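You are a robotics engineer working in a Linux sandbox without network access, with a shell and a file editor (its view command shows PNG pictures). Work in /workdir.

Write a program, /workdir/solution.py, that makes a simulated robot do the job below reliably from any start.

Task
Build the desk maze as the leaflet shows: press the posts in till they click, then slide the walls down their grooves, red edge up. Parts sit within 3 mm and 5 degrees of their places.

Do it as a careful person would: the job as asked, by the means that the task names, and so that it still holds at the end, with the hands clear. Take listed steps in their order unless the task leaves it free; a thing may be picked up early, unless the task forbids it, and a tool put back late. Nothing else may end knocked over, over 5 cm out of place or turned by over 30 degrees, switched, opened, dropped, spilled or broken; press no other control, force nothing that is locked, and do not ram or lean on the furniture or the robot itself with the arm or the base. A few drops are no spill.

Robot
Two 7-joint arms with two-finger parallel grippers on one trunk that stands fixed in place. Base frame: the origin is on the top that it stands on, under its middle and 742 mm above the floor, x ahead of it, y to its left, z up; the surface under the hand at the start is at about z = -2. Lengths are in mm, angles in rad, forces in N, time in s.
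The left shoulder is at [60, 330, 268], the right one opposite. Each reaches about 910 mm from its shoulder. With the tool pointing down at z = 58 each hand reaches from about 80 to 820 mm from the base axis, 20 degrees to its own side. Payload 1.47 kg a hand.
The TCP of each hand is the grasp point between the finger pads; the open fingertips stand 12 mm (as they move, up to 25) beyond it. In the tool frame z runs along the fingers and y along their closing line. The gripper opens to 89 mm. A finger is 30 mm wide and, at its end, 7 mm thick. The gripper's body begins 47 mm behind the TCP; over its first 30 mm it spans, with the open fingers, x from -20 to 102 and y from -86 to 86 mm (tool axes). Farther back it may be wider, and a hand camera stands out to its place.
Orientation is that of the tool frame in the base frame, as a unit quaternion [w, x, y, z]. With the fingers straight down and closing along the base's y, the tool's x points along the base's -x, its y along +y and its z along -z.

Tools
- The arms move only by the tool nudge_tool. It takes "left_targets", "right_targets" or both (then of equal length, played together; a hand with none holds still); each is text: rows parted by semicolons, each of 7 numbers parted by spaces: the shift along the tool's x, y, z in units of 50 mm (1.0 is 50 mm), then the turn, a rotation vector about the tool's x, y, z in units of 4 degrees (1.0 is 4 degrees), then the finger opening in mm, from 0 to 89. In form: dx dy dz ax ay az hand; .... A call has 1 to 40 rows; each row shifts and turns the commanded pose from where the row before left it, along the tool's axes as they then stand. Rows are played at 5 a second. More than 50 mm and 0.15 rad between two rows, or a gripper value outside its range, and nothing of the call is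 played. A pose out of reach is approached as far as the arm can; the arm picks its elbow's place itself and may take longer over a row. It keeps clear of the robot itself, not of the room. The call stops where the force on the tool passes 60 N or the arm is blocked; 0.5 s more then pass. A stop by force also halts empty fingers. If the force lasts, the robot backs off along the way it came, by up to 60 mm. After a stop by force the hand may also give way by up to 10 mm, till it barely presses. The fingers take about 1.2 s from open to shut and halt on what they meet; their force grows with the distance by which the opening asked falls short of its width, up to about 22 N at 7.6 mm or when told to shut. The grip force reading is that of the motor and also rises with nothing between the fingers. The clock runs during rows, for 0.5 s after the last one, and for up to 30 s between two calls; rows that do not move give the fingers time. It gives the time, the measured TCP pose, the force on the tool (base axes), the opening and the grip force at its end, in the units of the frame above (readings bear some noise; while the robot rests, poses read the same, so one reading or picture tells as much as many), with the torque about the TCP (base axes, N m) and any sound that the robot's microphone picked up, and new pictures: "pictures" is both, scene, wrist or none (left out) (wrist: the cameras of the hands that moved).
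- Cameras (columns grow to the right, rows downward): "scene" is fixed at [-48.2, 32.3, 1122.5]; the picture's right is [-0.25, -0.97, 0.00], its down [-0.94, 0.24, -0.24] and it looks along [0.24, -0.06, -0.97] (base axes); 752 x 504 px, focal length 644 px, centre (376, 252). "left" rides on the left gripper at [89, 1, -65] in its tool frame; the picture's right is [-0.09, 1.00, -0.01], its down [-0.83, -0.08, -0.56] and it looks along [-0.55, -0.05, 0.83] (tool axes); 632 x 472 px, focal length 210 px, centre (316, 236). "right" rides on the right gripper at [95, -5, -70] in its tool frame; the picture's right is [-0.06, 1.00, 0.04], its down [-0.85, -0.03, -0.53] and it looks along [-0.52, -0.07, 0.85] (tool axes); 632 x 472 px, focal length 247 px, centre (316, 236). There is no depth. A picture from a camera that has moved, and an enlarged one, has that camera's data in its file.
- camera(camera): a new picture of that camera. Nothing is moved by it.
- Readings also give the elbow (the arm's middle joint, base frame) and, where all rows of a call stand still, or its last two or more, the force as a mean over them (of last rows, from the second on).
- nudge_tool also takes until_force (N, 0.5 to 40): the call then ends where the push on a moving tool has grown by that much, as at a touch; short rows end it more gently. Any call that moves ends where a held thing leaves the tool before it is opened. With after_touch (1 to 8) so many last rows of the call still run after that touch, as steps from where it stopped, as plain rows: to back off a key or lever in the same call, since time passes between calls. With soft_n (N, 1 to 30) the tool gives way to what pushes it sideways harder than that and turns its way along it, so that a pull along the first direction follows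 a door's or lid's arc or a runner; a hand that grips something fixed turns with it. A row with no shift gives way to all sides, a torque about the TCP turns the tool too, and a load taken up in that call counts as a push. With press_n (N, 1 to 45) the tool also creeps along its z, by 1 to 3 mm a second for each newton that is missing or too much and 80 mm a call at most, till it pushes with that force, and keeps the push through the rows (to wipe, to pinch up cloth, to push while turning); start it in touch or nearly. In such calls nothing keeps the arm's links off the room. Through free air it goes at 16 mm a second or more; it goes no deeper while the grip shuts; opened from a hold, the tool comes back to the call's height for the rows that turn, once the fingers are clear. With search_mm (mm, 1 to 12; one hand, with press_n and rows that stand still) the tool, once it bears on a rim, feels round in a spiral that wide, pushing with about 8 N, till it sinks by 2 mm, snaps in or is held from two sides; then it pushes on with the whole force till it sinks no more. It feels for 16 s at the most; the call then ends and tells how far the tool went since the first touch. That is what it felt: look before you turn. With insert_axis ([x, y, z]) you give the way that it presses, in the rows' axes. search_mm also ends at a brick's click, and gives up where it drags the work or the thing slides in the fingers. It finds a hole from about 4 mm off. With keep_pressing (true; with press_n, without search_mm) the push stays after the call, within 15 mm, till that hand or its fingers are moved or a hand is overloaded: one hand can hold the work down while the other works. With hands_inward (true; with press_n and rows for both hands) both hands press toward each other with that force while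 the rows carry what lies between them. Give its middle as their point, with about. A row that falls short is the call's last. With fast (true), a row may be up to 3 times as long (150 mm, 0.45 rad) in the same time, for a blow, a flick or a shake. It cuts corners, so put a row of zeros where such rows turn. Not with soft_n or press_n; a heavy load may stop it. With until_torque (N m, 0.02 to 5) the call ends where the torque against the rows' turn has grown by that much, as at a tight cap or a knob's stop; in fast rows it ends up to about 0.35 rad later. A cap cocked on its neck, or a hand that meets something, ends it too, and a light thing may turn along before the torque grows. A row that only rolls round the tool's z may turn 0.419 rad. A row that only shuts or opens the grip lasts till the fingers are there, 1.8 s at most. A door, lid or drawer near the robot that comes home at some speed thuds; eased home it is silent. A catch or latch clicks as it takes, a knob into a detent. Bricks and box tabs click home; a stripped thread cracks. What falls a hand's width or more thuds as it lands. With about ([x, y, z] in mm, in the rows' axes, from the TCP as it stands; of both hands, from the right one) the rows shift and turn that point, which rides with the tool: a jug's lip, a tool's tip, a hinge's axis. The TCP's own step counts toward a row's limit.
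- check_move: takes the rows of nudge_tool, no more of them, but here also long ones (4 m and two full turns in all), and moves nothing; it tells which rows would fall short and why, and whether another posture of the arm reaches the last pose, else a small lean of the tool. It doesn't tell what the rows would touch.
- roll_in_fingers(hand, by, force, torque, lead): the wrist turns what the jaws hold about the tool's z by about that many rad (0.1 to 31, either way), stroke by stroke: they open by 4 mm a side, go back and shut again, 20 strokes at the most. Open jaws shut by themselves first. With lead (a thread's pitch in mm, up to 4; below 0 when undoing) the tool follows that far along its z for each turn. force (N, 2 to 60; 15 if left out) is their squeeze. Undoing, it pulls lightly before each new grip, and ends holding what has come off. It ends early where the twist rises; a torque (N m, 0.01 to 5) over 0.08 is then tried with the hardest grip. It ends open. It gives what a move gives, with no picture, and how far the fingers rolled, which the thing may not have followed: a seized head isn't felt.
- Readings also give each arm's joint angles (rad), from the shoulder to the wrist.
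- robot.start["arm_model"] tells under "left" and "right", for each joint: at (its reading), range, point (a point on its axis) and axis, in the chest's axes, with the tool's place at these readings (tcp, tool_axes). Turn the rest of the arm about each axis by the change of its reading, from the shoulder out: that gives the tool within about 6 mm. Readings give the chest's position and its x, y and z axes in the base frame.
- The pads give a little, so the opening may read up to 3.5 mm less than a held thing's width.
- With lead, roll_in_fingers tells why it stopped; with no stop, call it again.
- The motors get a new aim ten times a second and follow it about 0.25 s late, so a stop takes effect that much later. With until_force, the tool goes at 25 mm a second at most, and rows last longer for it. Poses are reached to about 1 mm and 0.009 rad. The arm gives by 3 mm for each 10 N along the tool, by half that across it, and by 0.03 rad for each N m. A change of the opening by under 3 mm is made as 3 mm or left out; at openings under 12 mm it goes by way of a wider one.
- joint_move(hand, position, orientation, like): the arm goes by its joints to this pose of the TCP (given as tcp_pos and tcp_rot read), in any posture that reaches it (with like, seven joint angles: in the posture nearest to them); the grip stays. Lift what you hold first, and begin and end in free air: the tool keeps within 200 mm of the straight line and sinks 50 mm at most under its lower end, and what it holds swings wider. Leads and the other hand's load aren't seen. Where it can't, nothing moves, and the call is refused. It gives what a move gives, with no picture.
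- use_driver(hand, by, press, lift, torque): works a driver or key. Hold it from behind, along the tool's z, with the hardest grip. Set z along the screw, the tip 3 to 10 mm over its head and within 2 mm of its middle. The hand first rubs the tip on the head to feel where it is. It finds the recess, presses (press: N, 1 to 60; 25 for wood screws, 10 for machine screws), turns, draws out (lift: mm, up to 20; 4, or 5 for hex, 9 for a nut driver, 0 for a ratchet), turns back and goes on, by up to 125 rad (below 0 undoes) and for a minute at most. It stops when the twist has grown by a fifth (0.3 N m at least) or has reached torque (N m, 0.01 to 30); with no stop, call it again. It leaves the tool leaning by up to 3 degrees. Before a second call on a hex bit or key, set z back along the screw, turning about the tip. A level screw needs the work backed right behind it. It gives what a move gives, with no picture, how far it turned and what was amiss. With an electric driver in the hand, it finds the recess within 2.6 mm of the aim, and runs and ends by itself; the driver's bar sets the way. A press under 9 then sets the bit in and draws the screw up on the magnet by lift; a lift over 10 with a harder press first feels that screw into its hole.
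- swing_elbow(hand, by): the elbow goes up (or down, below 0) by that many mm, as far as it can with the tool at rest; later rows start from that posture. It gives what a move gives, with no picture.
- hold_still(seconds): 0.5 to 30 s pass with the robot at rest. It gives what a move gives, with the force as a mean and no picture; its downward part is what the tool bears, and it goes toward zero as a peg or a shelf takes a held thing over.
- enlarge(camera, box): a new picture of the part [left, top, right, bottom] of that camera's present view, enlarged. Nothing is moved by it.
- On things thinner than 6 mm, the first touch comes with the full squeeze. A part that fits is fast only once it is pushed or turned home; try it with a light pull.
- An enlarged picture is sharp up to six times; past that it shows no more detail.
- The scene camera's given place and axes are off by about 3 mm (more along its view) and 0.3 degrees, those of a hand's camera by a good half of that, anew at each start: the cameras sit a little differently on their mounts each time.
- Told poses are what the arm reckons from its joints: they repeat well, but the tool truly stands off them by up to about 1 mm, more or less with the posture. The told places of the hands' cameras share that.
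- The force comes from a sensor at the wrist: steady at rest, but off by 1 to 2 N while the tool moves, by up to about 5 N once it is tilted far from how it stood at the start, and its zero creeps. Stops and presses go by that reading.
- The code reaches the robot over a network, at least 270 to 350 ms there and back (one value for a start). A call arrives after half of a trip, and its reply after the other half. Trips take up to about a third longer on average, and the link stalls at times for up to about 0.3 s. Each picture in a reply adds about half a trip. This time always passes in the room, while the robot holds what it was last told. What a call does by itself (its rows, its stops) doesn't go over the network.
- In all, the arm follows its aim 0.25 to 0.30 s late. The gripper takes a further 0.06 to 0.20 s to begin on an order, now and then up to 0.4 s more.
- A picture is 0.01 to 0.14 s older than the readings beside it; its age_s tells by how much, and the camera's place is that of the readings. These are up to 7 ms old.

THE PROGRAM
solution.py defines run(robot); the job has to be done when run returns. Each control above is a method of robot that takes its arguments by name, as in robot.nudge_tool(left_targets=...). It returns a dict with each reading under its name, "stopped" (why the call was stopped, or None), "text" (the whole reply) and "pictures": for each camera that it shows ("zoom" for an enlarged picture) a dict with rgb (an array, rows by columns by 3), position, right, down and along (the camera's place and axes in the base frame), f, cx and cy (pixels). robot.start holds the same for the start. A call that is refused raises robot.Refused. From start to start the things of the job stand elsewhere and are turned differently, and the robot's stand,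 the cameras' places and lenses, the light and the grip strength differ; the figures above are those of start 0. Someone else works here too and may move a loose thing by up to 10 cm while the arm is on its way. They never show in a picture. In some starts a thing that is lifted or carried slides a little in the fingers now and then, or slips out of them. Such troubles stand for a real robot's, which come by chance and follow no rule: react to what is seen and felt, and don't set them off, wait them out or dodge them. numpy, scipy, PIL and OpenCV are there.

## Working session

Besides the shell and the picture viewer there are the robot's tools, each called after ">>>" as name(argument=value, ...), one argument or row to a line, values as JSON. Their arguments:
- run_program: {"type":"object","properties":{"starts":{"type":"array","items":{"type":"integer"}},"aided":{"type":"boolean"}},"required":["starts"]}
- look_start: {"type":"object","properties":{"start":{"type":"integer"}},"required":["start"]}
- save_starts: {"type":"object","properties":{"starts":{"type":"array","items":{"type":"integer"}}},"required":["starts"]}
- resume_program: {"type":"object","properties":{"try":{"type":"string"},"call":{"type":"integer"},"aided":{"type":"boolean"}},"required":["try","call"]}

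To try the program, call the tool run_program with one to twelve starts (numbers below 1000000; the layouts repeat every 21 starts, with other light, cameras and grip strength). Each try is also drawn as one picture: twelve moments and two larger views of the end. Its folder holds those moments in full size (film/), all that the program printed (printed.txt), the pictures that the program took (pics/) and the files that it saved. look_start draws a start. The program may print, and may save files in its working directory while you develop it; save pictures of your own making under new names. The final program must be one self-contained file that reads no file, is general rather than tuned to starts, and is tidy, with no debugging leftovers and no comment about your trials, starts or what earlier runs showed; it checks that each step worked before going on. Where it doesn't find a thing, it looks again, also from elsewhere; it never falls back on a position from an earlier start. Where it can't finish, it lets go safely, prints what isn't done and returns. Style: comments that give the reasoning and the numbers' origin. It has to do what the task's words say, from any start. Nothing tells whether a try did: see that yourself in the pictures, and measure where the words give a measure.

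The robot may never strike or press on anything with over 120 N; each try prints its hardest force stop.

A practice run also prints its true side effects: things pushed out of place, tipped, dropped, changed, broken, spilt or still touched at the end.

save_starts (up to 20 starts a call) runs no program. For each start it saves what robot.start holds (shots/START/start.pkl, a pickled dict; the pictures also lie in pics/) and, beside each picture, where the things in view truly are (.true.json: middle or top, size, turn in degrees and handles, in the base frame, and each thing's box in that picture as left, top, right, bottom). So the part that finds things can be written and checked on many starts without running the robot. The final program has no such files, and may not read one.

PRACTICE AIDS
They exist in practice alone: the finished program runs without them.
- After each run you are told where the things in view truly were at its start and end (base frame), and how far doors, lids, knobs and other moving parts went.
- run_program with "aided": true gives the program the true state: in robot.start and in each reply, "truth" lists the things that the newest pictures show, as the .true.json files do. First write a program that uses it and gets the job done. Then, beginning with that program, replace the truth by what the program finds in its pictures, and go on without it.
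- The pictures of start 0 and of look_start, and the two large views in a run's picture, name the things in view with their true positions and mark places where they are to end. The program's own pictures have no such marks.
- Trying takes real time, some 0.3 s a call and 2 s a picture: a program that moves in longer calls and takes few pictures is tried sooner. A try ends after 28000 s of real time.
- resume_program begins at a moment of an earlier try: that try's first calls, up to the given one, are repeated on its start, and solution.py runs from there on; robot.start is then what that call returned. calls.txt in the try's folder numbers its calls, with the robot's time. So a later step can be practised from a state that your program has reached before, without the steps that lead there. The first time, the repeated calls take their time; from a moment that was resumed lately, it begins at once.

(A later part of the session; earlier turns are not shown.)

View /workdir/runs/033_start144/film.png

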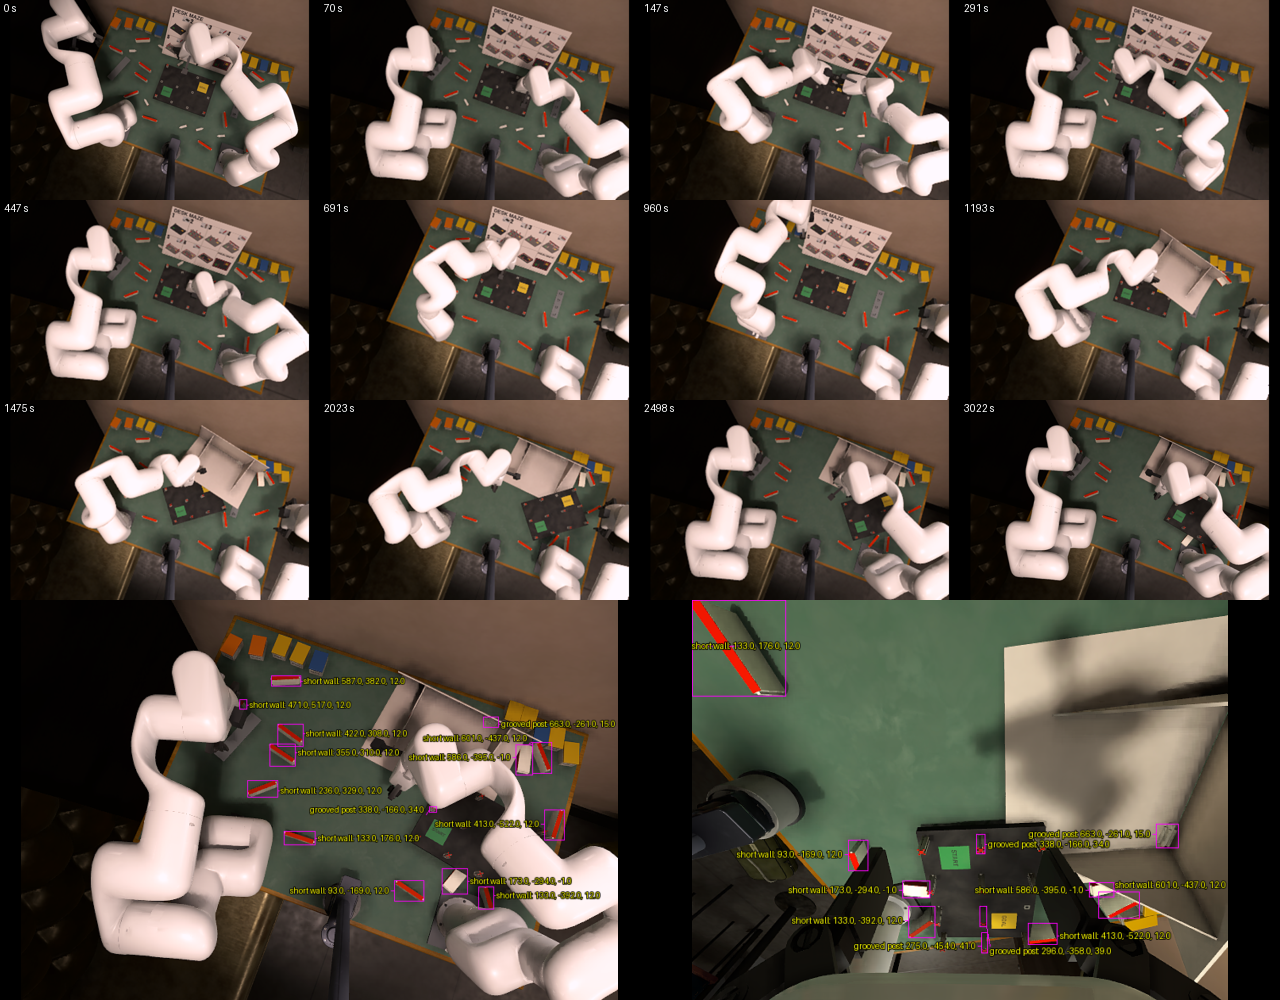

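View /workdir/runs/033_start145/film.png

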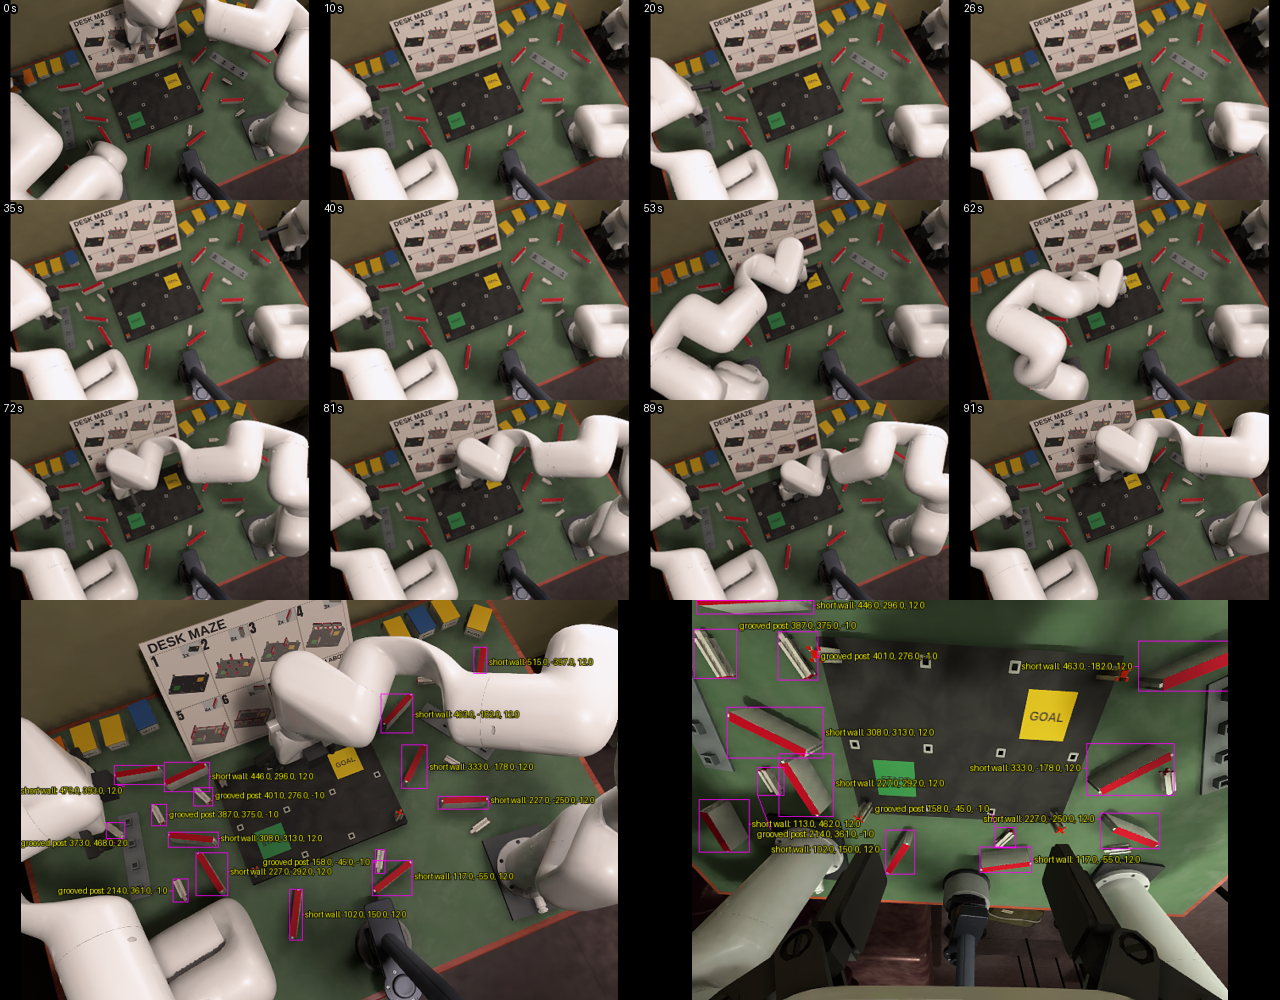

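```bash
cd /workdir/src && cat p1_base.py p2_view.py p3_board.py
```

```text
"""Build the desk maze: eight posts into their sockets, then the walls into the grooves.

The hand cameras find the board, the leaflet and the loose parts. Posts lie flat, so
one hand picks a post up and the other takes it by its red end and presses it in.
Walls stand red edge up and go straight from the table into their grooves. Every part
is looked at before it is gripped, in the hand, and again where it has been put.

Units are mm, rad, N and s. Poses are 4 x 4 matrices in the base frame.
"""
import collections
import copy
import itertools

import cv2
import numpy as np
from scipy import ndimage
from scipy.optimize import least_squares
from scipy.spatial.transform import Rotation

HANDS = ("left", "right")
SIDE = {"left": 1, "right": -1}
OTHER = {"left": "right", "right": "left"}
UP = np.array([0.0, 0.0, 1.0])
DEG = np.pi / 180

WIDE = 88.0       # the gripper's widest opening
GAP = 6.0         # between an open finger and its part: thrice what sight and arm are off by
HOVER = 140.0     # of the TCP over the table in transit: a held wall clears the maze by 40 mm
STAND_OFF = 45.0  # from which the taking hand closes in at a hand-over

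# The kit at scale 1, as measured in enlarged pictures. The real kit is a few percent
# larger or smaller as a whole; its scale is taken from the pitch of the sockets.
PITCH = 96.0
WIDTH = 12.0        # of posts and of walls
HEIGHT = 36.0       # of walls, and of posts without their peg
PEG = 8.0           # length of the peg
CORE = 6.0          # width of the peg, which is the post's core between its grooves
GROOVE = 4.6
CAP = 0.6           # thickness of the red layer
WALL_BODY = 82.4
WALL_LENGTH = 88.4  # with both tongues
TONGUE = 3.6
BOARD_THICK = 16.0
BOARD_RIM = 19.0    # from the outer sockets to the board's edge
LABEL = 60.0        # side of the START and GOAL squares
LEAFLET_SLOPE = 60 * DEG  # of the leaflet's stand
LEAFLET_HEIGHT = 325.0    # an A3 sheet on its side, and a tenth to spare

# Nodes of the grid are (column, row), seen as on the leaflet: START lies in the cell
# at the front left, GOAL in that at the back right. The corner posts come fitted.
NODES = [(i, j) for j in range(3) for i in range(4)]
CORNERS = [(0, 0), (3, 0), (0, 2), (3, 2)]
SOCKETS = [node for node in NODES if node not in CORNERS]
EDGES = [(a, b) for a, b in itertools.combinations(NODES, 2)
         if abs(a[0] - b[0]) + abs(a[1] - b[1]) == 1]


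class Trouble(Exception):
    """A step has not worked; whoever catches this looks afresh and tries again."""


class Blocked(Trouble):
    """A hand has fallen short, at the end of its reach or of the room that the robot leaves it."""


class Lost(Trouble):
    """The board does not seem to be where it was."""


# --------------------------------------------------------------------------- geometry

def unit(v):
    return v / np.maximum(np.linalg.norm(v, axis=-1, keepdims=True), 1e-12)


def rotation(vector):
    return cv2.Rodrigues(np.asarray(vector, float))[0]


def rotation_vector(matrix):
    return Rotation.from_matrix(matrix[:3, :3]).as_rotvec()


def pose(position=(0, 0, 0), axes=np.eye(3)):
    result = np.eye(4)
    result[:3, :3], result[:3, 3] = axes, position
    return result


def shift(x=0.0, y=0.0, z=0.0):
    return pose((x, y, z))


def turn(x=0.0, y=0.0, z=0.0):
    return pose(axes=rotation((x, y, z)))


def inverse(frame):
    return pose(-frame[:3, 3] @ frame[:3, :3], frame[:3, :3].T)


def apply(frame, points):
    return np.asarray(points, float) @ frame[:3, :3].T + frame[:3, 3]


def swung(frame, pivot, spin):
    """A pose turned about a point by a rotation vector."""
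    return shift(*pivot) @ turn(*spin) @ inverse(shift(*pivot)) @ frame


def bearing(vector):
    return np.arctan2(vector[1], vector[0])


def wrap(angle, period=2 * np.pi):
    return (angle + period / 2) % period - period / 2


def apart(a, b):
    """Level distance between the origins of two poses."""
    return np.linalg.norm(a[:2, 3] - b[:2, 3])


def downward(position, heading, lean=0.0):
    """Tool pose with the fingers down and the camera behind them, facing `heading`.

    A positive lean swings the fingertips toward the camera's side.
    """
    return shift(*position) @ turn(z=heading) @ turn(y=np.pi + lean)


def box(x, y, z):
    """A box as [low corner, high corner]; a number is a centred size, a pair a range."""
    return np.array([(-v / 2, v / 2) if np.isscalar(v) else sorted(v) for v in (x, y, z)], float).T


def corners(bounds):
    return np.array(list(itertools.product(*bounds.T)))


def grown(solid, margin):
    return solid[0], solid[1] + [[-margin], [margin]]


def rod(start, end, radius):
    """A round bar as solids, (pose, box): four slabs that make an octagon."""
    length = np.linalg.norm(np.subtract(end, start))
    along = np.subtract(end, start) / length
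    across = unit(np.cross(along, np.eye(3)[np.abs(along).argmin()]))
    frame = pose(start, np.column_stack([across, np.cross(along, across), along]))
    return [(frame @ turn(z=k * np.pi / 4), box(2 * radius, 0.8 * radius, (0, length))) for k in range(4)]


def clearance(these, those):
    """The least gap between two lists of solids by separating axes; negative if they overlap."""
    def unpack(solids):
        frames, bounds = (np.array(column) for column in zip(*solids))
        axes = frames[:, :3, :3].transpose(0, 2, 1)
        middles = frames[:, :3, 3] + np.einsum("nk,nkd->nd", bounds.mean(1), axes)
        return middles, axes, axes * (bounds[:, 1] - bounds[:, 0])[..., None] / 2

    (middle_a, axes_a, half_a), (middle_b, axes_b, half_b) = unpack(these), unpack(those)
    between = middle_a[:, None] - middle_b
    rough = (np.abs(between) - np.abs(half_a).sum(1)[:, None] - np.abs(half_b).sum(1)).max(2)
    a, b = np.nonzero(rough <= max(rough.min(), 30))  # gaps over 30 mm need not be exact
    crossed = np.cross(axes_a[a][:, :, None], axes_b[b][:, None]).reshape(-1, 9, 3)
    axes = np.concatenate([axes_a[a], axes_b[b], unit(crossed + 1e-6)], 1)
    spans = np.abs(axes @ np.concatenate([half_a[a], half_b[b]], 1).transpose(0, 2, 1)).sum(2)
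    return min((np.abs(np.einsum("nkd,nd->nk", axes, between[a, b])) - spans).max(1).min(), 30)


def crossed(starts, end, boxes):
    """Which of the lines from these starts to one end pass through any of the boxes."""
    boxes, starts = np.asarray(boxes), starts[:, None]
    way = end - starts + 1e-9
    a, b = (boxes[:, 0] + 0.03 - starts) / way, (boxes[:, 1] - 0.03 - starts) / way
    enter, leave = np.minimum(a, b).max(2), np.maximum(a, b).min(2)
    return ((enter < leave) & (leave > 0) & (enter < 1)).any(1)


def fingertip(opening):
    """How far the fingertips stand beyond the TCP.

    The fingers ride on 55 mm links: 12 mm when wide open, 25 mm when nearly shut.
    """
    return np.sqrt(55.0 ** 2 - (opening / 2 - 9) ** 2) - 29.9


# --------------------------------------------------------------------------- pictures

class View:
    """A picture with its camera. `offset` and `mount` mend the camera's told pose."""

    def __init__(self, picture, offset=np.eye(4), mount=np.eye(4)):
        axes = np.column_stack([picture[k] for k in ("right", "down", "along")])
        self.told = pose(picture["position"], Rotation.from_matrix(axes).as_matrix())
        self.frame = offset @ self.told @ mount
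        self.rgb = np.asarray(picture["rgb"], np.float32)
        self.f = picture["f"]
        self.centre = np.array([picture["cx"], picture["cy"]]) - 0.5  # as array indices
        self.hand = None
        self.screens = []  # (pose, box) of the fingers, which hide what is behind them

    @property
    def eye(self):
        return self.frame[:3, 3]

    def project(self, points):
        local = apply(inverse(self.frame), points)
        return self.centre + self.f * local[..., :2] / np.maximum(local[..., 2:], 1.0)

    def rays(self, pixels):
        return (np.asarray(pixels, float) - self.centre) / self.f @ self.frame[:3, :2].T + self.frame[:3, 2]

    def on_level(self, pixels, z):
        """Where the rays through these pixels meet the level plane at height z."""
        rays = self.rays(pixels)
        return self.eye + rays * (z - self.eye[2]) / np.minimum(rays[..., 2:], -1e-3)

    def pixels_per_mm(self, point):
        return self.f / max(apply(inverse(self.frame), point)[2], 1.0)

    def shows(self, points, solids=(), border=3):
        """Which points are in the picture, with no finger and none of the solids before them."""
        points = np.atleast_2d(points)
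        pixels = self.project(points)
        size = np.array(self.rgb.shape[1::-1])
        shown = ((pixels >= border) & (pixels < size - 1 - border)).all(1)
        for frame, bounds in (*self.screens, *solids):
            shown &= ~crossed(apply(inverse(frame), points), apply(inverse(frame), self.eye), [bounds])
        return shown

    def covered(self, solids):
        """The pixels in which these solids lie."""
        mask = np.zeros(self.rgb.shape[:2], np.uint8)
        for frame, bounds in solids:
            tips = apply(frame, corners(bounds))
            depths = apply(inverse(self.frame), tips)[:, 2] - 20  # what is nearer than 20 mm is cut off
            ahead = [a + (b - a) * p / (p - min(q, 0))
                     for (a, p), (b, q) in itertools.product(zip(tips, depths), repeat=2) if p > 0]
            if ahead:
                cv2.fillConvexPoly(mask, cv2.convexHull(self.project(ahead).round().astype(np.int32)), 1)
        return mask

    def flattened(self, plane, half, step):
        """The picture as it lies on the x-y plane of a pose, `half` to either side.

        Columns run along x and rows along y, `step` mm apart. Also returns the
        function that takes (column, row) back to the base frame.
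        """
        count = np.round(np.broadcast_to(half, 2) / step).astype(int)
        corner = plane @ shift(*(-count * step))
        local = (inverse(self.frame) @ corner)[:3]
        lens = np.array([[self.f, 0, self.centre[0]], [0, self.f, self.centre[1]], [0, 0, 1]])
        warp = lens @ (local[:, [0, 1, 3]] * [step, step, 1])
        columns, rows = (2 * count + 1).tolist()
        image = cv2.warpPerspective(self.rgb, warp, (columns, rows), borderMode=cv2.BORDER_REPLICATE,
                                    flags=cv2.INTER_LINEAR | cv2.WARP_INVERSE_MAP)
        return image, lambda cell: apply(corner, [cell[0] * step, cell[1] * step, 0])


# Colours are judged by ratios, which shade and exposure leave alone. The 12 grey levels
# added below the line keep the grain of dark places from counting as colour.

def redness(rgb):
    """About 0.7 for the kit's red; orange is marked down by its excess of green over blue."""
    r, g, b = np.moveaxis(rgb, -1, 0)
    return (r - g - np.maximum(g - b, 0)) / (r + 12)


def yellowness(rgb):
    r, g, b = np.moveaxis(rgb, -1, 0)
    return (np.minimum(r, g) - b) / (np.maximum(r, g) + 12)


def greenness(rgb):
    r, g, b = np.moveaxis(rgb, -1, 0)
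    return (g - (r + b) / 2) / (g + 12)


def patches(view, mask, z):
    """The mask's blobs as rectangles on the level z: (pose, length, width, fill, pixels)."""
    count, labels, stats, _ = cv2.connectedComponentsWithStats(mask.astype(np.uint8))
    for k in range(1, count):
        left, top, width, height, area = stats[k]
        if area < 20:
            continue
        blob = (labels[top:top + height, left:left + width] == k).astype(np.uint8)
        outline = cv2.findContours(blob, cv2.RETR_EXTERNAL, cv2.CHAIN_APPROX_NONE)[0][0]
        points = view.on_level(outline[:, 0] + [left, top], z)[:, :2].astype(np.float32)
        (x, y), (a, b), angle = cv2.minAreaRect(points)
        fill = cv2.contourArea(points) / max(a * b, 1e-6)
        if a < b:
            a, b, angle = b, a, angle + 90
        grain = 0.7 / view.pixels_per_mm([x, y, z])  # the outline runs through pixel centres
        colours = view.rgb[top:top + height, left:left + width][blob > 0]
        yield shift(x, y, z) @ turn(z=angle * DEG), a + grain, b + grain, fill, colours


def peak(score):
    """(column, row) of the highest score, refined by parabolas, and that score."""
    row, column = np.add(np.unravel_index(score[1:-1, 1:-1].argmax(), np.subtract(score.shape, 2)), 1)
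    lines = score[row, column - 1:column + 2], score[row - 1:row + 2, column]
    finer = [np.clip((a - c) / min(2 * (a - 2 * b + c), -1e-9), -1, 1) for a, b, c in lines]
    return np.array([column, row]) + finer, score[row, column]


# -------------------------------------------------------------------------- the board

class Board:
    """The socket grid: its origin is the middle of the top face, x runs along the rows."""

    def __init__(self, x, y, z, yaw, scale):
        self.numbers = np.array([x, y, z, yaw, scale])
        self.frame = shift(x, y, z) @ turn(z=yaw)
        self.z, self.yaw, self.scale = z, yaw, scale
        self.table = z - BOARD_THICK * scale

    def at(self, node, height=0.0):
        """Pose of a node, or of a place between nodes, `height` (at scale 1) over the board."""
        local = np.array([(node[0] - 1.5) * PITCH, (node[1] - 1) * PITCH, height])
        return self.frame @ shift(*(local * self.scale))


def find_board(view, z, least=0.8, most=1.2):
    """A first estimate, at a scale in this range, from the START and GOAL squares."""
    smooth = cv2.GaussianBlur(view.rgb, (0, 0), 0.8)

    def squares(colour):
        return [(frame, (a + b) / 2) for level in (0.15, 0.25, 0.35)
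                for frame, a, b, fill, _ in patches(view, colour(smooth) > level, z)
                if least * LABEL < b <= a < most * LABEL and a < 1.2 * b and fill > 0.8]

    best, limit = None, 0.25
    for (start, a), (goal, b) in itertools.product(squares(greenness), squares(yellowness)):
        way = (goal - start)[:3, 3]  # two cells along and one back
        scale = np.linalg.norm(way) / (PITCH * np.sqrt(5))
        if not least < scale < most:
            continue
        yaw = bearing(way) - np.arctan(0.5)
        misfit = sum(abs(wrap(bearing(f[:, 0]) - yaw, np.pi / 2)) + abs(side / scale / LABEL - 1)
                     for f, side in ((start, a), (goal, b)))
        if misfit < limit:
            best, limit = Board(*((start + goal)[:3, 3] / 2), yaw, scale), misfit
    return best


def find_mark(view, board, node, filled, reach=7.0):
    """Centre of a socket's white rim or, if filled, of its post's red top; None if unseen."""
    plane = board.at(node, HEIGHT - CAP / 2 if filled else 0.0)
    step = 0.2 * board.scale
    size = 32 if filled else 45  # in steps; a post's pattern ends short of the walls beside it
    image, to_base = view.flattened(plane, size * step + reach, step)
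    x, y = np.abs(np.mgrid[-size:size + 1, -size:size + 1]) * 0.2
    outer, inner = np.maximum(x, y), np.minimum(x, y)
    if filled:  # the core and the four ribs make five red squares
        pattern = (outer <= CORE / 2) | ((inner >= CORE / 2) & (outer <= WIDTH / 2))
        image = np.clip(redness(image), 0.15, 0.6)
    else:
        pattern = (outer <= WIDTH / 2) - 1.6 * (outer <= CORE / 2 + 0.3)  # the hole is darker still than the board
        image = np.log(image.mean(2) + 8)
    blur = max(0.7 / view.pixels_per_mm(plane[:3, 3]) / step, 1.0)
    pattern = cv2.GaussianBlur(pattern.astype(np.float32), (0, 0), blur)
    if not filled:  # less what varies slowly, such as the hand's shadow
        image, pattern = (layer - cv2.GaussianBlur(layer, (0, 0), 12) for layer in (image, pattern))
    cell, score = peak(cv2.matchTemplate(image, pattern, cv2.TM_CCOEFF_NORMED))
    place = to_base(cell + size)
    whole = view.shows(place + corners(box(WIDTH + 3, WIDTH + 3, 0)) @ plane[:3, :3].T).all()
    return place if score > 0.72 and whole else None


def calibrate(views, board, touched):
    """Fit the board, the cameras' mounting errors and the arms' offsets to the sockets.

    Each hand's views face opposite ways, so a level error of its camera's mount shows
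    as a disagreement between them; the arm's travel between them gives the scale, and
    `touched`, the board's height as felt by each hand, the camera's height. What the
    two arms still disagree by is split between them. Returns the board and, for each
    hand, (offset, mount).
    """
    z = np.mean(list(touched.values()))
    sights = []
    for view in views:
        guess = find_board(view, z) or board
        places = [(node, find_mark(view, guess, node, False)) for node in SOCKETS]
        seen = [(view, node, view.project(place)) for node, place in places if place is not None]
        if len(seen) < 4:
            raise Trouble("too few sockets are to be seen")
        sights += seen

    def corrections(x):
        middle = shift(x[0], x[1], z)
        return {hand: (middle @ shift(*(SIDE[hand] * x[16:18]), z - touched[hand])
                       @ turn(z=SIDE[hand] * x[18]) @ inverse(middle),
                       pose(x[k:k + 3], rotation(x[k + 3:k + 6])))
                for hand, k in zip(HANDS, (4, 10))}

    # The mounts are told to about 2 mm and 0.2 degrees, the arms to 1 mm; a sighting is good to 0.1 mm.
    spread = np.r_[np.tile(np.repeat([2.0, 0.2 * DEG], 3), 2), 1.0, 1.0, 0.2 * DEG]

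    def misfit(x):
        grid, mend = Board(x[0], x[1], z, x[2], x[3]), corrections(x)
        for view in views:
            view.frame = mend[view.hand][0] @ view.told @ mend[view.hand][1]
        errors = [(view.on_level(pixel, z) - grid.at(node)[:3, 3])[:2] for view, node, pixel in sights]
        return np.r_[np.ravel(errors) / 0.1, x[4:] / spread]

    first = np.r_[board.numbers[[0, 1, 3, 4]], np.zeros(len(spread))]
    x = least_squares(misfit, first, loss="soft_l1", f_scale=2.0, x_scale="jac").x
    if np.median(np.abs(misfit(x))) > 4:
        raise Trouble("the views of the board disagree")
    return Board(x[0], x[1], z, x[2], x[3]), corrections(x)


# ------------------------------------------------------------ the mat and the leaflet

class Mat:
    """A map of where the table's mat has been seen bare. All else may be in the way."""

    STEP, HALF = 2.0, np.array([800.0, 500.0])

    def __init__(self, board):
        self.plane = board.frame @ shift(z=board.table - board.z)
        self.seen = np.zeros((2 * self.HALF[::-1] / self.STEP + 1).astype(int), bool)
        self.tints = {}

    def tinted(self, view):
        """Which pixels of a view have the mat's colour."""
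        logs = np.log(cv2.GaussianBlur(view.rgb, (0, 0), 1.0) + 6)
        tint = logs[..., [0, 2]] - logs[..., [1]]
        if view.hand not in self.tints:  # each camera has its own cast; most of what surrounds the board is mat
            ring = apply(self.plane, [(x, y, 0) for x in range(-450, 451, 15) for y in range(-180, 150, 15)
                                      if abs(x) > 2.2 * PITCH])
            columns, rows = view.project(ring[view.shows(ring)]).astype(int).T
            self.tints[view.hand] = np.median(tint[rows, columns], 0)
        alike = np.linalg.norm(tint - self.tints[view.hand], axis=2) < 0.09  # grey is 0.2 or more away
        return alike & (logs[..., 1] > np.log(35))  # black has no tint to speak of

    def add(self, view):
        mask = copy.copy(view)
        mask.rgb = np.pad(self.tinted(view)[1:-1, 1:-1], 1).astype(np.float32)
        self.seen |= ndimage.binary_opening(mask.flattened(self.plane, self.HALF, self.STEP)[0] > 0.5)

    def bare(self, points):
        """Which of these points stand over bare mat."""
        cells = np.round((apply(inverse(self.plane), points)[..., :2] + self.HALF) / self.STEP).astype(int)
        cells = np.clip(cells, 0, np.subtract(self.seen.shape[::-1], 1))
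        return self.seen[cells[..., 1], cells[..., 0]]

    def border(self, frame, across, start, end):
        """How sharply, and at which y of the frame, bare mat gives way to something that spans these x."""
        ys = np.arange(start, end + 80, 2.0)
        bare = self.bare(apply(frame, np.stack(np.meshgrid(across, ys, 0.0), -1)))[..., 0].mean(1)
        return max((2 * bare[k - 5:k].mean() - bare[k:k + 5].mean() - bare[k:k + 40].mean(), ys[k])
                   for k in range(5, len(ys) - 40))

    def front(self, across, heading=0.0):
        """The sharpest such border on one side of the board: its sharpness, and a pose with x along it."""
        (sharpness, distance), yaw = max((self.border(self.plane @ turn(z=yaw), across, PITCH, 5 * PITCH), yaw)
                                         for yaw in heading + np.arange(-20, 20.1, 0.5) * DEG)
        return sharpness, self.plane @ turn(z=yaw) @ shift(y=distance)


def find_leaflet(mat, views):
    """The sheet behind the board as (pose, box), from the mat that it covers.

    The origin is on the sheet's foot line; y runs up the sheet and z out of its face.
    """
    sharpness, line = mat.front(np.arange(-170, 171, 4))
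    if sharpness < 0.9:
        raise Trouble("the leaflet is not to be seen")
    sheet, ends = line @ turn(x=LEAFLET_SLOPE), []
    for side in (-1, 1):
        end = -side * (30 + mat.border(line @ turn(z=side * np.pi / 2), -side * np.r_[-70:-4:2], -330, -90)[1])
        # What stands close beside the sheet hides mat too. Its true side is a step in colour all the way up.
        strip, steps = sheet @ shift(end, 110), np.zeros(113)
        for view in views:
            if view.shows(apply(strip, corners(box(80, 120, 0)))).all() and apply(inverse(strip), view.eye)[2] > 100:
                logs = cv2.blur(np.log(view.flattened(strip, (60, 100), 1.0)[0] + 8), (7, 1))
                steps += np.median(np.abs(logs[:, 8:] - logs[:, :-8]).sum(2), 0)
        ends.append(end + (steps.argmax() - 56 if steps.any() else 30 * side))
    return sheet, box(ends, (0, LEAFLET_HEIGHT), (-60, 0))


def find_back(mat):
    """Solids for the row of small boxes at the back of the table, and for the room's wall behind it."""
    edge = mat.front(np.r_[-540:540:8], np.pi)[1] @ turn(z=np.pi)  # the mat's near edge, some 670 mm before them
    line = edge @ shift(y=mat.border(edge, np.r_[-540:-270:4, 270:540:4], 610, 720)[1])
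    return [(line, box(3000, (0, 100), (0, 60))), (line, box(3000, (90, 500), (0, 1500)))]


def read_plan(view, sheet):
    """The edges of the grid that carry a wall in the leaflet's view "from above"."""
    page = copy.copy(view)
    page.frame = inverse(sheet) @ view.frame
    plan = find_board(page, 0.0, 0.15, 0.5)
    if plan is None or not view.shows([(sheet @ plan.at(node))[:3, 3] for node in NODES], border=12).all():
        raise Trouble("the leaflet's plan is not to be seen")
    drawn = []
    for a, b in EDGES:
        middle = plan.at(np.add(a, b) / 2) @ turn(z=bearing(np.subtract(b, a)))
        strip, _ = page.flattened(middle, np.array([PITCH / 4, WIDTH]) * plan.scale, plan.scale)
        if redness(strip).mean(1).max() > 0.35:
            drawn.append((a, b))
    return drawn


def leaflet_step(edge):
    """The leaflet's step for a wall: inner walls, then the back, the sides and the front."""
    column, row = np.add(*edge) / 2
    return 4 if row == 2 else 6 if row == 0 else 5 if column in (0, 3) else 3
```

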